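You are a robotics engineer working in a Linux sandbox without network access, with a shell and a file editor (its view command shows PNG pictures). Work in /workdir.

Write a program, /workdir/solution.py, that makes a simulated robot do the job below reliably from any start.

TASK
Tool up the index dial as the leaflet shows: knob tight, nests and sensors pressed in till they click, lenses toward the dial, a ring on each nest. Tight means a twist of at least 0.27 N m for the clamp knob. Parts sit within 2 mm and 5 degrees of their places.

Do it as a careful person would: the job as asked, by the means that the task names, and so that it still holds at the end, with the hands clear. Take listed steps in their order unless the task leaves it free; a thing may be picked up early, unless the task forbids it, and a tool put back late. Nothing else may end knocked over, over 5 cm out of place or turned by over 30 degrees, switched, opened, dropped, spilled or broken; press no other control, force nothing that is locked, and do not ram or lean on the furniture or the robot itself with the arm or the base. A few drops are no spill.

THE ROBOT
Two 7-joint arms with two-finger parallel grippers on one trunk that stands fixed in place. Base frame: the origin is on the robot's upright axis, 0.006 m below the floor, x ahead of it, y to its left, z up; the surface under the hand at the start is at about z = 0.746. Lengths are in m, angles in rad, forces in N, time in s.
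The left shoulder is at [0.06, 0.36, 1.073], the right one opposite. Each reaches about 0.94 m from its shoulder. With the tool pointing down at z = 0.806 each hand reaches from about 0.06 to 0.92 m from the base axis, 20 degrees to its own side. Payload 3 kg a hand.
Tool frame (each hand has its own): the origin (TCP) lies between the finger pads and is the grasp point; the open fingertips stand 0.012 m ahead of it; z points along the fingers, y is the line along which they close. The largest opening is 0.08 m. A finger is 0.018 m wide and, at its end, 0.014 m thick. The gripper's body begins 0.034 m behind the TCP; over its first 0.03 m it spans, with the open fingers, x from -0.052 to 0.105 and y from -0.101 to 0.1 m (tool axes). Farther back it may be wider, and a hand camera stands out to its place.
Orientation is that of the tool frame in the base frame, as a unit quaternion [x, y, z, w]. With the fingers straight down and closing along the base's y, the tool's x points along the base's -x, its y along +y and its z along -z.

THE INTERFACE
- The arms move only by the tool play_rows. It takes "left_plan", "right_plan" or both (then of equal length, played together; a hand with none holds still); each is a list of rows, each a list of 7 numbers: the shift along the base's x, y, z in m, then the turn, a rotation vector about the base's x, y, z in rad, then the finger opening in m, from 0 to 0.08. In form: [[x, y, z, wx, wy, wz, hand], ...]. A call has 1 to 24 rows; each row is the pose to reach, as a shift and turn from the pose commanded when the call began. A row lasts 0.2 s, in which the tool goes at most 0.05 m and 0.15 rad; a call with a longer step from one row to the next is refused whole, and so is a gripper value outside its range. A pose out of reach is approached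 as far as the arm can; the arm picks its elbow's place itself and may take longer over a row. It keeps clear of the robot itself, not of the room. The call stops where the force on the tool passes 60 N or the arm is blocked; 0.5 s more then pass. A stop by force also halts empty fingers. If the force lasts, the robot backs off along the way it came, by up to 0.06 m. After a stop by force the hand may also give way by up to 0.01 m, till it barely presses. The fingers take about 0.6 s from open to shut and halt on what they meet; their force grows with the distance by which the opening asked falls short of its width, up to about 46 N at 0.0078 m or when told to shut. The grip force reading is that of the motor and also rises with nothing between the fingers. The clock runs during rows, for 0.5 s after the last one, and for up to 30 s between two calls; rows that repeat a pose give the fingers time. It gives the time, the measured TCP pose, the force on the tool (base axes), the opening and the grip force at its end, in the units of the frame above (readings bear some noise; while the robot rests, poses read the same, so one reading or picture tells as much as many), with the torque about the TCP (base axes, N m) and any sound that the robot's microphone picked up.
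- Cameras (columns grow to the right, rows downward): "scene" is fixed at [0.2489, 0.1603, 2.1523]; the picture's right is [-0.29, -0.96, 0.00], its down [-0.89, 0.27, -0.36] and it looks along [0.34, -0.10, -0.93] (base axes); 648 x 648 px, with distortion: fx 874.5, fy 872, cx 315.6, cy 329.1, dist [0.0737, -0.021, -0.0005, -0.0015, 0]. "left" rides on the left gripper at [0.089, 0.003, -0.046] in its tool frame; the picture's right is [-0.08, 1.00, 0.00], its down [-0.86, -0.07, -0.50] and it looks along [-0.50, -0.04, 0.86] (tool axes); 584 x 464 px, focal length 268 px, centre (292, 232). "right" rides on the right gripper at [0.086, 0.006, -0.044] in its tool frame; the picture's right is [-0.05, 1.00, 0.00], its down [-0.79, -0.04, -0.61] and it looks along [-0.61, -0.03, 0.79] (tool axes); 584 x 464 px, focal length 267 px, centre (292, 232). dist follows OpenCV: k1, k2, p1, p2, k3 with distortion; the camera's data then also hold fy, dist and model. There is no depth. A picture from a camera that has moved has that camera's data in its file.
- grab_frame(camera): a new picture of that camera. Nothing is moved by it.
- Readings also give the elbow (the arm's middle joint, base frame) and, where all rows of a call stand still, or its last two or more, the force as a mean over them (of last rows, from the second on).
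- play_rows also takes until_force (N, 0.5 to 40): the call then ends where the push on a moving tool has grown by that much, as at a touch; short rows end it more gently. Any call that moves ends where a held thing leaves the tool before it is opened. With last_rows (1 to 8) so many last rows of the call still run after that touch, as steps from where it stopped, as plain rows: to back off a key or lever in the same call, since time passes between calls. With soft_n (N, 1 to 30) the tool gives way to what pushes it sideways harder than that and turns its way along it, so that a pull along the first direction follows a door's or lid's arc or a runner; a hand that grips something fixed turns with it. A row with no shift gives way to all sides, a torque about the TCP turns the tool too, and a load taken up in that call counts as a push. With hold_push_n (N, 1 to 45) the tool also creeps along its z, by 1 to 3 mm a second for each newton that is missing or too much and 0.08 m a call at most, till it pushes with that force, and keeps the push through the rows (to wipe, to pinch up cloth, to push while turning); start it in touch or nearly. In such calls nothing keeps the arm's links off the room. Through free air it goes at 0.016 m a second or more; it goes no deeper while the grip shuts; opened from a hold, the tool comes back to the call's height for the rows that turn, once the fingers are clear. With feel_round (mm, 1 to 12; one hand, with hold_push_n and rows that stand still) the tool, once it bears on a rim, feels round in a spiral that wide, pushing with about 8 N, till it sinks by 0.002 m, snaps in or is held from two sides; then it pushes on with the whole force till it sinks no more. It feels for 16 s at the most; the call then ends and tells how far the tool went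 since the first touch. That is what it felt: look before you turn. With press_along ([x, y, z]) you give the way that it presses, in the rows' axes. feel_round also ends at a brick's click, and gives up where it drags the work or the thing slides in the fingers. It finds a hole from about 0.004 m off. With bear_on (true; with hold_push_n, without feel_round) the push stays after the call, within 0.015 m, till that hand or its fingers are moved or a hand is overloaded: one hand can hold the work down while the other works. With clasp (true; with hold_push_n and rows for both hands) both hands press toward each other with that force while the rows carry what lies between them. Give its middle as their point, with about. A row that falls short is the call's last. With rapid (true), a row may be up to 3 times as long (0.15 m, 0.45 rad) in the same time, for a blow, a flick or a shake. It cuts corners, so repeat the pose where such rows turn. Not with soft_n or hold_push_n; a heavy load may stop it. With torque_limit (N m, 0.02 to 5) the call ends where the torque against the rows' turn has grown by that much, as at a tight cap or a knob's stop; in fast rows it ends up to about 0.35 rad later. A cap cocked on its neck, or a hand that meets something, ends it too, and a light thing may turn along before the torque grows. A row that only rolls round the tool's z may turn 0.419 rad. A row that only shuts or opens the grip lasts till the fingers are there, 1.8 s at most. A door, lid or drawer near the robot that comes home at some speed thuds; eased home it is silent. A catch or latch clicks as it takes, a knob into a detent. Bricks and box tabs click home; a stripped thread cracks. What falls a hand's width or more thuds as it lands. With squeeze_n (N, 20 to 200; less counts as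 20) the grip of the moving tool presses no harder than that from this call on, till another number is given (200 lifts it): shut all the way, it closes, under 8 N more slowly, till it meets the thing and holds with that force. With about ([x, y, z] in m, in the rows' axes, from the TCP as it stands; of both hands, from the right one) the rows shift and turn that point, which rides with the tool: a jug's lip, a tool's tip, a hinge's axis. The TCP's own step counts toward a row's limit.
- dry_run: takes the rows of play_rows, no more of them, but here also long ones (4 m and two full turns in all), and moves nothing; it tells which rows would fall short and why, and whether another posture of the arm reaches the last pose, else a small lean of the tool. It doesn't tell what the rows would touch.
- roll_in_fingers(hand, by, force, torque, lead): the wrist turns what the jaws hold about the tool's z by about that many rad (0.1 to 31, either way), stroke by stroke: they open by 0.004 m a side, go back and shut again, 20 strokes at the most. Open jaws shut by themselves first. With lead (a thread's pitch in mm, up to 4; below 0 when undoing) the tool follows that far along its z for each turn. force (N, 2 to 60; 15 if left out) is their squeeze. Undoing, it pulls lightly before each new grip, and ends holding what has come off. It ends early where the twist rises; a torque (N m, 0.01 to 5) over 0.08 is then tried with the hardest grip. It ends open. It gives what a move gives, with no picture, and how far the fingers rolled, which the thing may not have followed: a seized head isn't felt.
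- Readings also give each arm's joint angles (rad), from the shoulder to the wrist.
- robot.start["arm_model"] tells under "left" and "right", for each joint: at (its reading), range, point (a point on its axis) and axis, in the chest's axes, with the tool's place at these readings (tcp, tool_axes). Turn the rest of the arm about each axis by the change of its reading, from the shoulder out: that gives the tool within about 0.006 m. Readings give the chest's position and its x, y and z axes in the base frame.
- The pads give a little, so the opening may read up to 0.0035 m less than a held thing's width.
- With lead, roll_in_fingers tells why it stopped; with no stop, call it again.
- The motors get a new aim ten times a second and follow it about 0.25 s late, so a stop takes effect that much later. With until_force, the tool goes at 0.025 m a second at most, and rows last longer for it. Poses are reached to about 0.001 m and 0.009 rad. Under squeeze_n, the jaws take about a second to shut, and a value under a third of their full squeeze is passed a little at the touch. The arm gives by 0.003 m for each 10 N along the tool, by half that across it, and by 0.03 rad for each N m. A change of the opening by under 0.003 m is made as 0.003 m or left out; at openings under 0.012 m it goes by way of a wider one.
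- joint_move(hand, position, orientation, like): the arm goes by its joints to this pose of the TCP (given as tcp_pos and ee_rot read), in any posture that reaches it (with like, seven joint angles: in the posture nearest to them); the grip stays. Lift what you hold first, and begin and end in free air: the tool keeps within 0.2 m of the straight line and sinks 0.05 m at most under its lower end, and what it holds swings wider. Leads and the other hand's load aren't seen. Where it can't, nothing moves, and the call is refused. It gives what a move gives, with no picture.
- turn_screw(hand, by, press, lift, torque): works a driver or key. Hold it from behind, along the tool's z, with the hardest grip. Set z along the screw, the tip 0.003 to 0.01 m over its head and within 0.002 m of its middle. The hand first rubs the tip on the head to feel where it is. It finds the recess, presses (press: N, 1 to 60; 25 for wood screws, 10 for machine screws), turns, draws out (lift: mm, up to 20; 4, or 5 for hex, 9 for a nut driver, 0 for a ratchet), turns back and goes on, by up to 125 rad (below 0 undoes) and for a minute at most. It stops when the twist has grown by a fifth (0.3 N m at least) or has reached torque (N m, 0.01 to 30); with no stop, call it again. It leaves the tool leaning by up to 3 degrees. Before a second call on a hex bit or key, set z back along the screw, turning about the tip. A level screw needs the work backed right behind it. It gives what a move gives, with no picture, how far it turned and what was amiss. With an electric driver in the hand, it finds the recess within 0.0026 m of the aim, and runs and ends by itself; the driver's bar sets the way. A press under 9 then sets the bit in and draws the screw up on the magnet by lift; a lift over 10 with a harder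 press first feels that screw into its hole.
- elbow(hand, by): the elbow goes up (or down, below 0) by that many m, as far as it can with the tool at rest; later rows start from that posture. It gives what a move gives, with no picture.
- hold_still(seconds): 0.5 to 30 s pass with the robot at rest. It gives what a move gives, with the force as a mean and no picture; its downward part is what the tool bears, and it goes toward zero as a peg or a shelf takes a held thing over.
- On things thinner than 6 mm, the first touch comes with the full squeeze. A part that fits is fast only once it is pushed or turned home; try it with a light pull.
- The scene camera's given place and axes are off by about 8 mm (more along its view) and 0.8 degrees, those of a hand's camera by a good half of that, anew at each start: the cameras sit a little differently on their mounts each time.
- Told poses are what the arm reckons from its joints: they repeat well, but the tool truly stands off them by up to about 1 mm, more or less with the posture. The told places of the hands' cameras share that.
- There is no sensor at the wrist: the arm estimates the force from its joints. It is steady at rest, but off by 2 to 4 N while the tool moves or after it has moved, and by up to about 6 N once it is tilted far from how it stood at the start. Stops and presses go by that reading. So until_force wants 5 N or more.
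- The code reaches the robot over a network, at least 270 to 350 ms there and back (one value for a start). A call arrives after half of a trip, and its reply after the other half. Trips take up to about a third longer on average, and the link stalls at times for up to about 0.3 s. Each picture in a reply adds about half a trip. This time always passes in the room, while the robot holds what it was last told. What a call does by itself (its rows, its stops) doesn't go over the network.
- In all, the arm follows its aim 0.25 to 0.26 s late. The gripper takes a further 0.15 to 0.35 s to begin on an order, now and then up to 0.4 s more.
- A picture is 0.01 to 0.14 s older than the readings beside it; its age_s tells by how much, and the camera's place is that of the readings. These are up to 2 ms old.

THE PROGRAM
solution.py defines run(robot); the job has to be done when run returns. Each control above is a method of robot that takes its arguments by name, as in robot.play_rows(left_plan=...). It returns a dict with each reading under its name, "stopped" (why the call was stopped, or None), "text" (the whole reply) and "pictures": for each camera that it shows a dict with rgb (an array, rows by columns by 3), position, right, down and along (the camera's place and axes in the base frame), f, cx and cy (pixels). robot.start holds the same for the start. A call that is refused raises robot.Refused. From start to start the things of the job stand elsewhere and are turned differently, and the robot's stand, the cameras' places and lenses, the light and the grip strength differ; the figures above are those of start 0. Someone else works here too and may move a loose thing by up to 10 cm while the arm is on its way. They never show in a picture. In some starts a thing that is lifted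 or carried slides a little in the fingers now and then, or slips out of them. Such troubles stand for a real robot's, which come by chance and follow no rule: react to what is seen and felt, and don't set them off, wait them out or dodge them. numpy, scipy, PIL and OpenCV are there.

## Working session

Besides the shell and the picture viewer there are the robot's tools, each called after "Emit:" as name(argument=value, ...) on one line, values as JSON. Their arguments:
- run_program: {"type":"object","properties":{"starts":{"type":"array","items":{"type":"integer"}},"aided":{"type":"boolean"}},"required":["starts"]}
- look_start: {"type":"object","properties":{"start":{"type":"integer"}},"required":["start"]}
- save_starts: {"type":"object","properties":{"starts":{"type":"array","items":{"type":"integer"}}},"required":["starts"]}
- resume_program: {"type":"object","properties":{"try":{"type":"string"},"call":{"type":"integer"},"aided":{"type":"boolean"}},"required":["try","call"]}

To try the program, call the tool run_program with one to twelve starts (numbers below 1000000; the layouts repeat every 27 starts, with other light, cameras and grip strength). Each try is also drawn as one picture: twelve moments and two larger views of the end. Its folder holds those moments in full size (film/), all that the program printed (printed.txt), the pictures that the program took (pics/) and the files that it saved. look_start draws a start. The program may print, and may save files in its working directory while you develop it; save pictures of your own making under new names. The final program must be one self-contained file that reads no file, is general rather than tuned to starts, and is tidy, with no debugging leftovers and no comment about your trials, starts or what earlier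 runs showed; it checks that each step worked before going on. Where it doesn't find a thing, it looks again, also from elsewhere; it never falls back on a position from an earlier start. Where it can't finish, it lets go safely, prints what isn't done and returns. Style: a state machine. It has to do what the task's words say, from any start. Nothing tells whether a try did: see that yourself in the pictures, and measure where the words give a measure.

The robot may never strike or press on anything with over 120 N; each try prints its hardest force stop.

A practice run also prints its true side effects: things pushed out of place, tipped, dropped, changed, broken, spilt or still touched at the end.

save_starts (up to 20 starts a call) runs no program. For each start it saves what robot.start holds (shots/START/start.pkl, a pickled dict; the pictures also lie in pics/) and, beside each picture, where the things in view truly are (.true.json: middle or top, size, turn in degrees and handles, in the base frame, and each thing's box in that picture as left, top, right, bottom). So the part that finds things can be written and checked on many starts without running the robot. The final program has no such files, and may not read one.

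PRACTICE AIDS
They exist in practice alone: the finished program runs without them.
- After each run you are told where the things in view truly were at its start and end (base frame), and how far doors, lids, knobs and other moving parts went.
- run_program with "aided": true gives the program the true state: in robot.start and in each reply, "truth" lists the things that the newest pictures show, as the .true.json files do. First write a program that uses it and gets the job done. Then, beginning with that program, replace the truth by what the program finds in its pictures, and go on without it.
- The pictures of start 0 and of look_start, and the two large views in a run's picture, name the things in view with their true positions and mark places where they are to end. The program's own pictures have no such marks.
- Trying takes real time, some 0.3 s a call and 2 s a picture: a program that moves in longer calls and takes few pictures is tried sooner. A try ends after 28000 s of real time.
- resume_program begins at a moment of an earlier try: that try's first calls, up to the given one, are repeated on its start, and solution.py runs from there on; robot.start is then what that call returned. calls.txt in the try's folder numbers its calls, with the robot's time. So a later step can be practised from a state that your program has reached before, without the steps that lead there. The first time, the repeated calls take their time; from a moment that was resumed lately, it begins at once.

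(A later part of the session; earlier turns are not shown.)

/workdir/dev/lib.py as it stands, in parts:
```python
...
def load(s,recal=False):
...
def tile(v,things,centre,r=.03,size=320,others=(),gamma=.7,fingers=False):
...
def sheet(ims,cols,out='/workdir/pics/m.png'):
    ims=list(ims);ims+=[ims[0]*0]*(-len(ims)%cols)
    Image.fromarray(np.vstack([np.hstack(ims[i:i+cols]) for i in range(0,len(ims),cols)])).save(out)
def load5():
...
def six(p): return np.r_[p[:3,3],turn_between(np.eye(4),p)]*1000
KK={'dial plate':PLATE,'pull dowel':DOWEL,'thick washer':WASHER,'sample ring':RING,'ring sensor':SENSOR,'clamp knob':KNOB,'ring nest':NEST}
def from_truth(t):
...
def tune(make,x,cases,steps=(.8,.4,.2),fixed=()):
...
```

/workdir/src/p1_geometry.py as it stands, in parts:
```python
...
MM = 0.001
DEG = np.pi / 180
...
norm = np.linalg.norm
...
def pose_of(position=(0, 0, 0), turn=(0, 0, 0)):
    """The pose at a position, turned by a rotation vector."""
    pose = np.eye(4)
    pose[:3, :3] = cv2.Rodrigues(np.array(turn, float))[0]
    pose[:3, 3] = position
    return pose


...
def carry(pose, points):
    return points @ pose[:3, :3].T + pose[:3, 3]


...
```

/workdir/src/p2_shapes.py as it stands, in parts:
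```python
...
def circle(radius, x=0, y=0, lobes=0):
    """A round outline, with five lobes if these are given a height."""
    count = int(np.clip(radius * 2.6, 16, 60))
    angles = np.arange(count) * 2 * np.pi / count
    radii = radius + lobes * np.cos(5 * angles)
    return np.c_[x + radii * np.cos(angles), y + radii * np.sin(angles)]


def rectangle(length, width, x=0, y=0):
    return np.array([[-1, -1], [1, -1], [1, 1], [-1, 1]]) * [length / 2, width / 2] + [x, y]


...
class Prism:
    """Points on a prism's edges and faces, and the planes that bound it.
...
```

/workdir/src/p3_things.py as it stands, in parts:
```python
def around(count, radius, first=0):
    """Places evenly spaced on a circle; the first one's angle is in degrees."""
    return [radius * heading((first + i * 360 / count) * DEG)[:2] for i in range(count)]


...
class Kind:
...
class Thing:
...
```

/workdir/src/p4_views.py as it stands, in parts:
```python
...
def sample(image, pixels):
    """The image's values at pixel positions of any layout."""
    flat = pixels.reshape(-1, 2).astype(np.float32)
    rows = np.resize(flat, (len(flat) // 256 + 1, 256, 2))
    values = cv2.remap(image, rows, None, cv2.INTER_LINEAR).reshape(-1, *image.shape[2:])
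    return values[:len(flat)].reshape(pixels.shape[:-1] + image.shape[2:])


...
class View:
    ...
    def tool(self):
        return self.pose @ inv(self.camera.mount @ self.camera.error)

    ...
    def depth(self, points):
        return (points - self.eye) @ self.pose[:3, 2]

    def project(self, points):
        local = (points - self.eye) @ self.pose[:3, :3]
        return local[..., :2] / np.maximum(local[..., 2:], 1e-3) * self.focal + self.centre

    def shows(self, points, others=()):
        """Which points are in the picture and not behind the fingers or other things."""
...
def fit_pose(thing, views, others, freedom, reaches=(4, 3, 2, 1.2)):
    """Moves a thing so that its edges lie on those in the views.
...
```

View /workdir/pics/m.png

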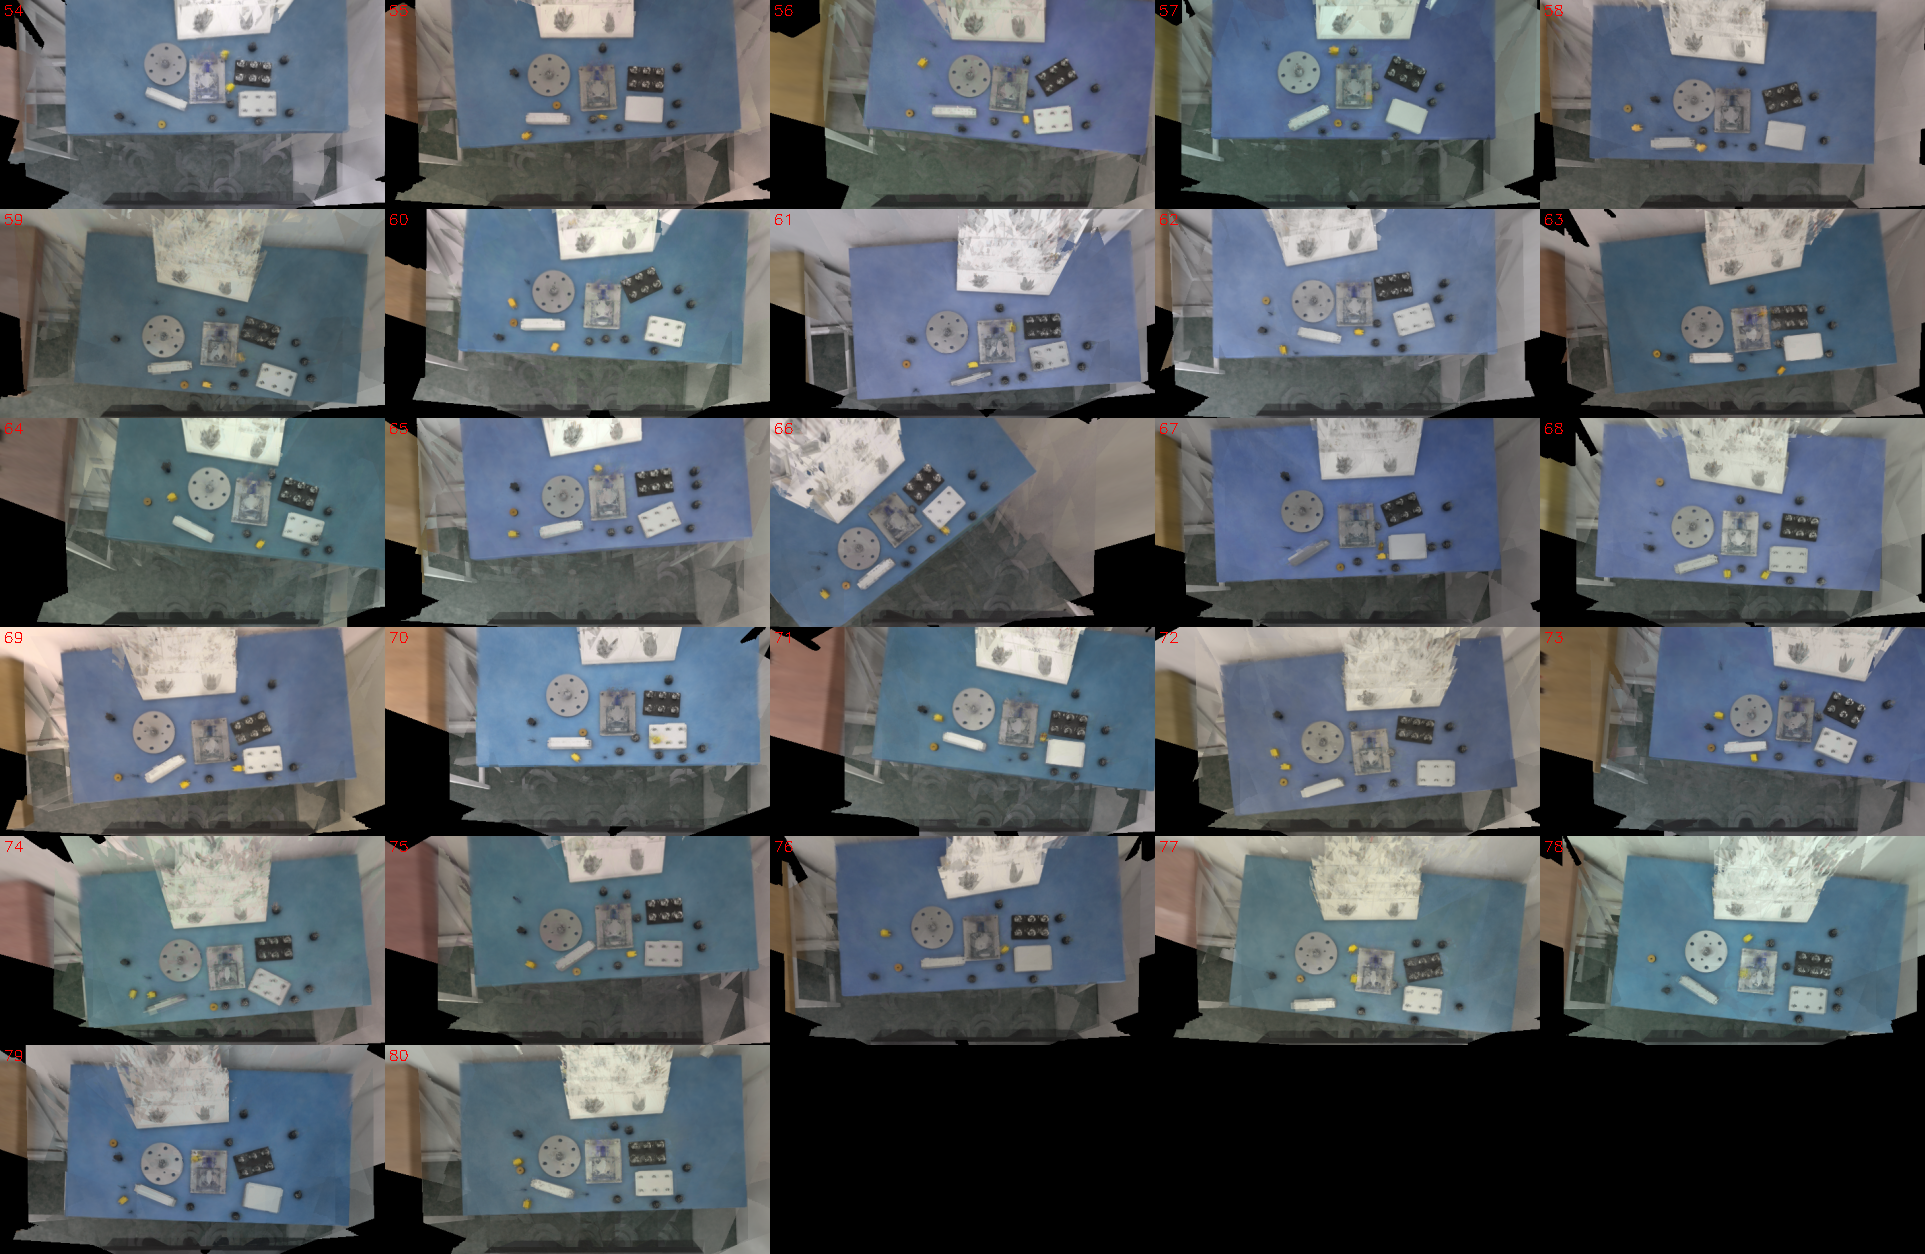

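```bash
cd /workdir/dev && cat > t8.py <<'E'
from lib import *
for s in (54,59,61,70,74,75,77,80):
    V,C,P,T=load(s);z=T[0]['foot_top_z'][0];pc=np.array([t for t in T if t['name']=='dial plate'][0]['centre'])
    G=np.stack(np.broadcast_arrays(pc[0]+np.arange(-.25,.1,.01)[:,None],pc[1]+np.arange(-.7,.3,.01)[None],z),-1).reshape(-1,3)
    pl=np.array([[*(pc[:2]+p*MM),z+.008] for p in around(40,55)])
    pad=np.array([[9,y*sd,zz] for sd in(1,-1) for y in range(43,48) for zz in range(-3,8)])*MM
    for h in('left','right'):
        a=[]
        for v in V:
            if v.hand!=h or v.tag=='hover': continue
            f=lambda P:np.median(sample(v.smooth,v.project(P[v.shows(P)])),0) if v.shows(P).sum()>5 else np.full(3,np.nan)
            a.append((f(G),f(pl),np.mean(sample(v.smooth,v.project(carry(v.tool,pad))),0)))
        a=np.array(a);m=np.nanmedian(a,0);w=np.log(m[:,2]/m[:,0])
        print(s,h[0],*m.astype(int),w,'tableG',a[:,0,1].astype(int),'padG',a[:,2,1].astype(int))
E
python t8.py
```

```text
54 l [ 78 100 123] [134 132 135] [66 66 69] [0.46 0.01 0.06] tableG [105  97 104 105  94 103  93  91] padG [66 60 74 59 66 69 55 67]
54 r [ 93 113 137] [145 143 152] [63 62 67] [0.39 0.05 0.07] tableG [118 101 116 108 109 114 129 112] padG [97 61 78 54 63 47 50 72]
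59 l [63 78 82] [123 122 110] [48 46 41] [ 0.27 -0.12 -0.14] tableG [82 75 82 70 76 79 73 81] padG [53 43 58 33 49 43 39 54]
59 r [64 87 96] [103 109 106] [44 46 46] [0.4  0.03 0.05] tableG [90 82 78 85 84 89 91 88] padG [63 48 47 36 45 31 29 49]
61 l [ 98 107 136] [133 130 135] [59 57 61] [0.33 0.01 0.04] tableG [112 107  96 109 106 111  93 103] padG [65 59 58 51 56 53 43 58]
61 r [ 94 106 134] [115 115 117] [53 54 57] [0.36 0.01 0.07] tableG [103  97 107 107 107 106 111  95] padG [61 56 62 46 58 37 41 51]
70 l [ 93 127 158] [156 150 151] [71 69 71] [ 0.52 -0.03 -0.  ] tableG [128 127 128 127 131 124 122 127] padG [74 69 71 59 69 64 58 71]
70 r [ 93 125 154] [151 148 144] [71 69 68] [ 0.5  -0.05 -0.03] tableG [120 113 120 130 126 125 160 127] padG [76 66 71 67 85 52 58 72]
74 l [ 75 106 109] [124 142 134] [44 47 42] [ 0.37  0.07 -0.04] tableG [103 108 110 105 102 113 111  90] padG [58 57 68 43 46 45 44 48]
74 r [ 76 100 111] [115 108 104] [53 50 49] [ 0.38 -0.1  -0.09] tableG [ 91  93  99 102 101 105 104  91] padG [49 53 62 48 61 36 39 51]
75 l [62 90 96] [106 105  95] [52 50 45] [ 0.43 -0.11 -0.15] tableG [ 91  89  88 101  91  96  79  86] padG [58 55 54 47 48 42 35 53]
75 r [65 84 95] [100  89  89] [57 51 50] [ 0.39 -0.12 -0.12] tableG [83 82 82 86 88 79 98 90] padG [56 50 53 43 54 30 36 53]
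77 l [ 78 104 108] [129 126 114] [59 58 52] [ 0.32 -0.13 -0.11] tableG [112 106 104  99 105  99  99 109] padG [71 58 68 43 57 46 42 66]
77 r [ 85 112 124] [128 127 122] [57 58 56] [ 0.37 -0.05 -0.01] tableG [102  96 111 121 115 113 120 110] padG [60 54 74 56 68 37 46 67]
80 l [69 87 94] [127 124 113] [51 51 48] [ 0.31 -0.11 -0.06] tableG [91 88 81 86 89 92 76 82] padG [54 52 51 44 47 51 41 50]
80 r [ 72  95 109] [117 121 115] [52 54 53] [ 0.42 -0.02  0.02] tableG [ 92  86  91 103  94 102 110  95] padG [67 57 58 51 52 37 43 56]
```

```bash
cd /workdir/dev && cat > t9.py <<'E'
from lib import *
import warnings;warnings.simplefilter('ignore')
V,C=load5();V=V[:50];z=.7304;ims=[]
I=Thing(INDEXER,pose_of([.4493,-.0426,z],Z*-4.44*DEG));print(fit_pose(I,V,[],(3,3,3,0,0,2)),six(I.pose))
for c,yaw,h in(((.54,-.2295),-18.5,.006),((.36,-.29),-15,.014),((.385,.185),7,.02)):
    G=carry(pose_of([*c,z+h],Z*yaw*DEG),np.stack(np.broadcast_arrays((200-np.arange(400))[:,None]*.0004,(320-np.arange(640))[None]*.0004,0),-1));A=[]
    for v in V:
        u=v.project(G);a=sample(v.smooth,u);a[sample(v.clear,u)<.99]=np.nan;A.append(a)
    im=(255*(np.nan_to_num(np.nanmedian(A,0))/255)**.7).astype(np.uint8)
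    for i in range(20,640,25):
        for j in range(0,400,25): cv2.circle(im,(i,j),2 if i==320 or j==200 else 1,(255,0,0),-1)
    ims.append(im)
top=np.hstack(ims)
vs=sorted([v for v in V if v.shows(carry(I.pose,I.shape.points)).mean()>.9],key=lambda v:v.depth(I.middle))
Image.fromarray(np.vstack([top,np.hstack([tile(v,[I],I.middle,.14,640) for v in vs[0:6:2]])])).save('../pics/m.png')
E
python t9.py
```

```text
0.5132708153296767 [449.26 -43.05 730.45   0.    -0.   -76.6 ]
```

View /workdir/pics/m.png

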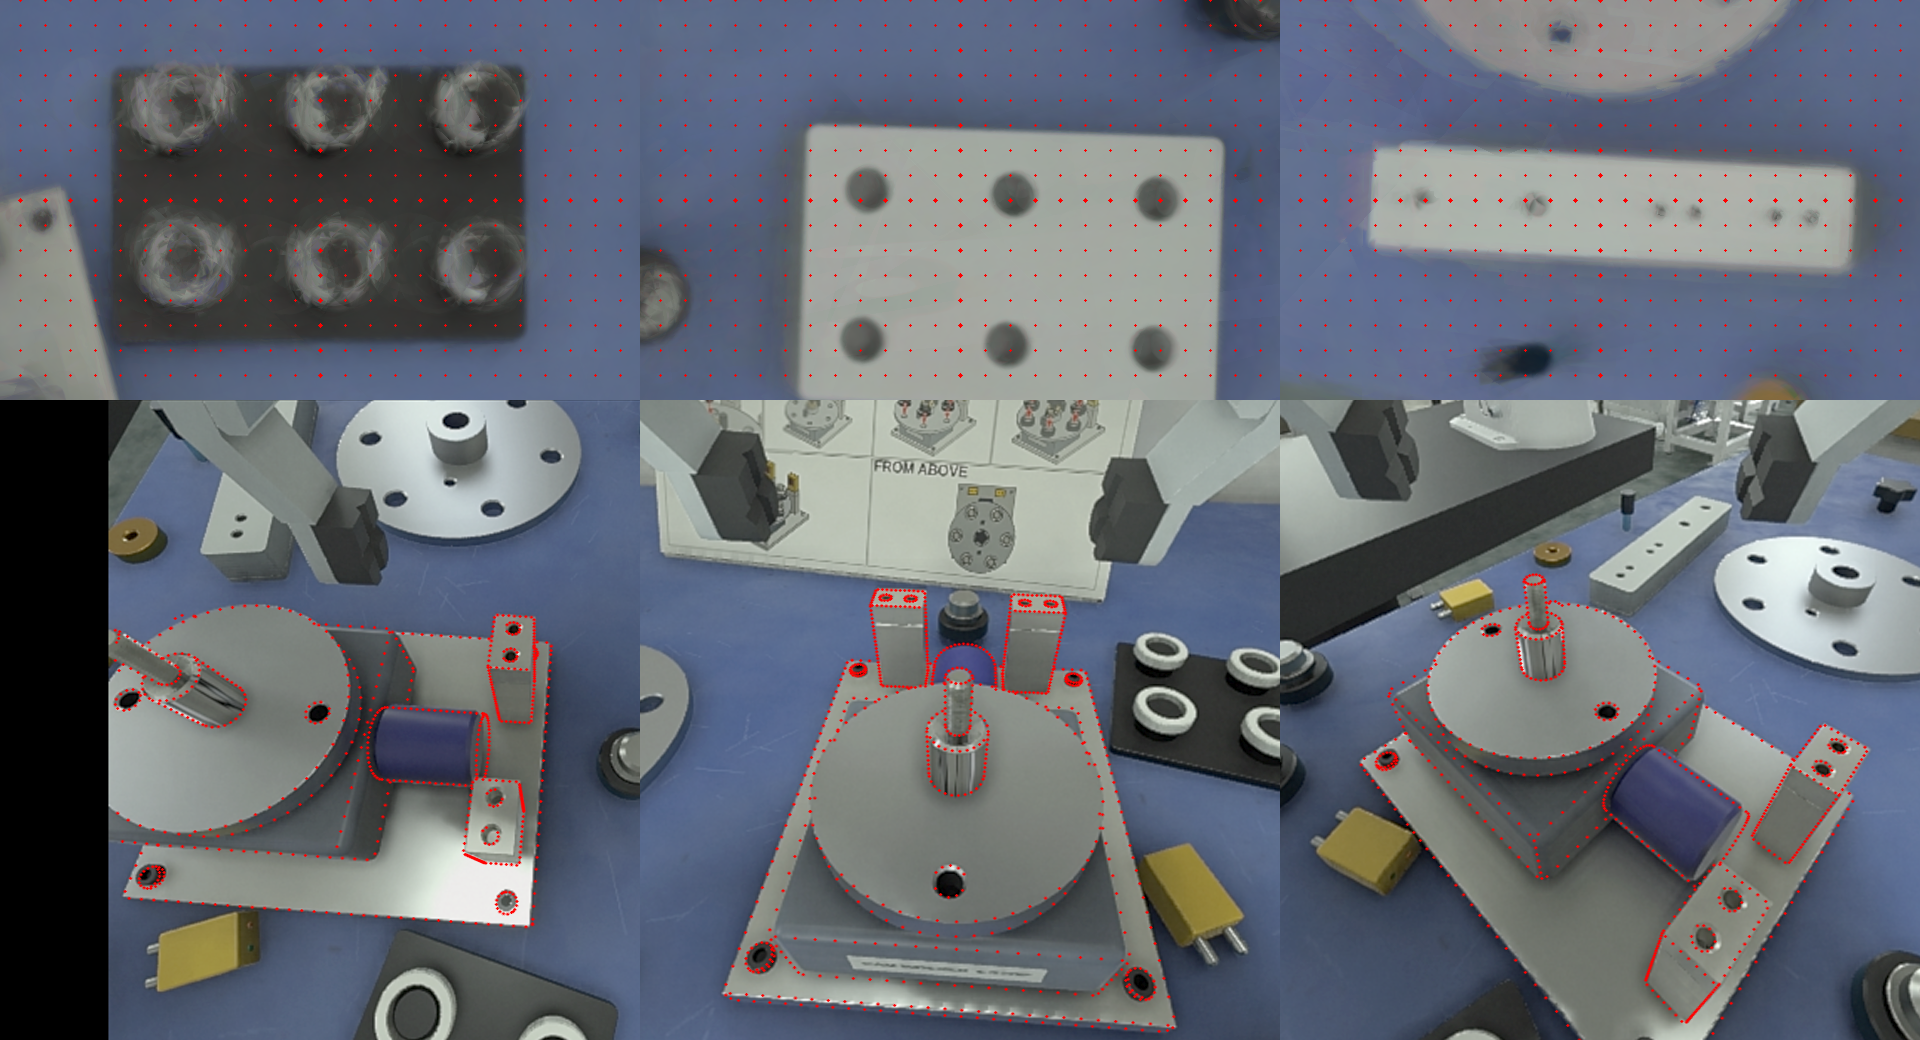

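```bash
cd /workdir/dev && cat > t10.py <<'E'
from lib import *
from multiprocessing import Pool
cv2.setNumThreads(1)
V,C=load5();V=V[:50];z=.7304
def ind(L,W,cx,h,hl,hw,hh,fr,f0,f1,dr,sr,sh,tr,th,mr,mz,m1,pl,pw,px,py,ph,pr,br,b0,b1,by,bh,hb,pb,pd):
    return (Prism(rectangle(L,W,cx),0,h,bevel=.5),Prism(rectangle(hl,hw),h,hh,bevel=hb),Prism(circle(fr),f0,f1,bevel=.5,holes=[(dr,*p) for p in DOWEL_HOLES]),Prism(circle(sr),f1,sh),Prism(circle(tr),sh,th),
    Prism(circle(mr,-mz),hl/2,m1,turn=Y*np.pi/2),*(Prism(rectangle(pl,pw,px,y),h,ph,bevel=pb,holes=[(pr,px,y-pd),(pr,px,y+pd)]) for y in(py,-py)),*(Prism(circle(br,x,y),h,bh,BLACK) for x in(b0,b1) for y in(by,-by)))
J={'ind':(ind,[197,160,36.5,10,110,110,50,52,52,64,4.3,10,88,4,110,18,30,103,18,28,117.5,38.5,67.5,3,5,-50,122,70,13,3,1,7],pose_of([.4493,-.043,z],Z*-.0766)),
'ringtray':(lambda a,b,c:(Prism(rectangle(a,b),0,c,BLACK),),[108,166,6],pose_of([.5385,-.228,z],Z*-18.5*DEG)),
'nesttray':(lambda a,b,c:(Prism(rectangle(a,b),0,c,WHITE),),[108,166,14],pose_of([.36,-.29,z],Z*-15*DEG)@pose_of([-.027,-.02,0],Z*-1.5*DEG)),
'bar':(lambda a,b,c:(Prism(rectangle(a,b),0,c,WHITE),),[38,193,23],pose_of([.385,.185,z],Z*7*DEG)@pose_of([-.003,-.005,0],Z*-2.5*DEG))}
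def f(n):
    mk,x,p=J[n];t=Thing(Kind(n,*mk(*x)),p)
    vs=sorted([v for v in V if v.shows(carry(t.pose,t.shape.points)).mean()>.85],key=lambda v:v.depth(t.middle))[:12]
    fit_pose(t,vs,[],(5,5,0,0,0,3));return n,tune(mk,x,[(t,vs,(3,3,0,0,0,2))],steps=(2,1,.4,.2))
for r in Pool(2).imap(f,J): print(r)
E
time python t10.py; cat > t11.py <<'E'
from lib import *
ims=[]
for s in range(54,81):
    V,C,P,T=load(s)
    for t in T:
        if t['name']=='ring sensor':
            c=np.array(t['centre']);v=min([v for v in V if v.tag=='hover'],key=lambda v:norm((v.tool[:3,3]-c)[:2]));im=tile(v,[],c,.04,200);cv2.putText(im,f"{s} {t['tilt']}",(3,15),0,.5,(255,0,0),1);ims.append(im)
sheet(ims,9)
E
python t11.py
```

```text
('ind', (array([194.4, 159.6,  36.5,  10. , 114.6, 110. ,  47.2,  52. ,  52. ,  64. ,   3.7,  10.2,  88. ,   3.6, 110. ,  18. ,  31.8, 101. ,  18. ,  28. , 117.9,  37.9,  67.5,   2.6,   4.8, -50. , 121.6,
        68.8,  14.6,   3. ,   0.6,   7. ]), np.float64(0.510390843520047), np.float64(0.5877879757762131)))
('ringtray', (array([110.2, 166. ,   5.6]), np.float64(0.5096769808530556), np.float64(0.6026696549262939)))
('nesttray', (array([110.4, 166.2,  14.4]), np.float64(0.6046736274887771), np.float64(0.7593645293666365)))
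('bar', (array([ 40.4, 189.8,  24.6]), np.float64(0.39086589947731115), np.float64(0.6300502112426177)))
real	0m30.295s
user	0m31.638s
sys	0m0.290s
```

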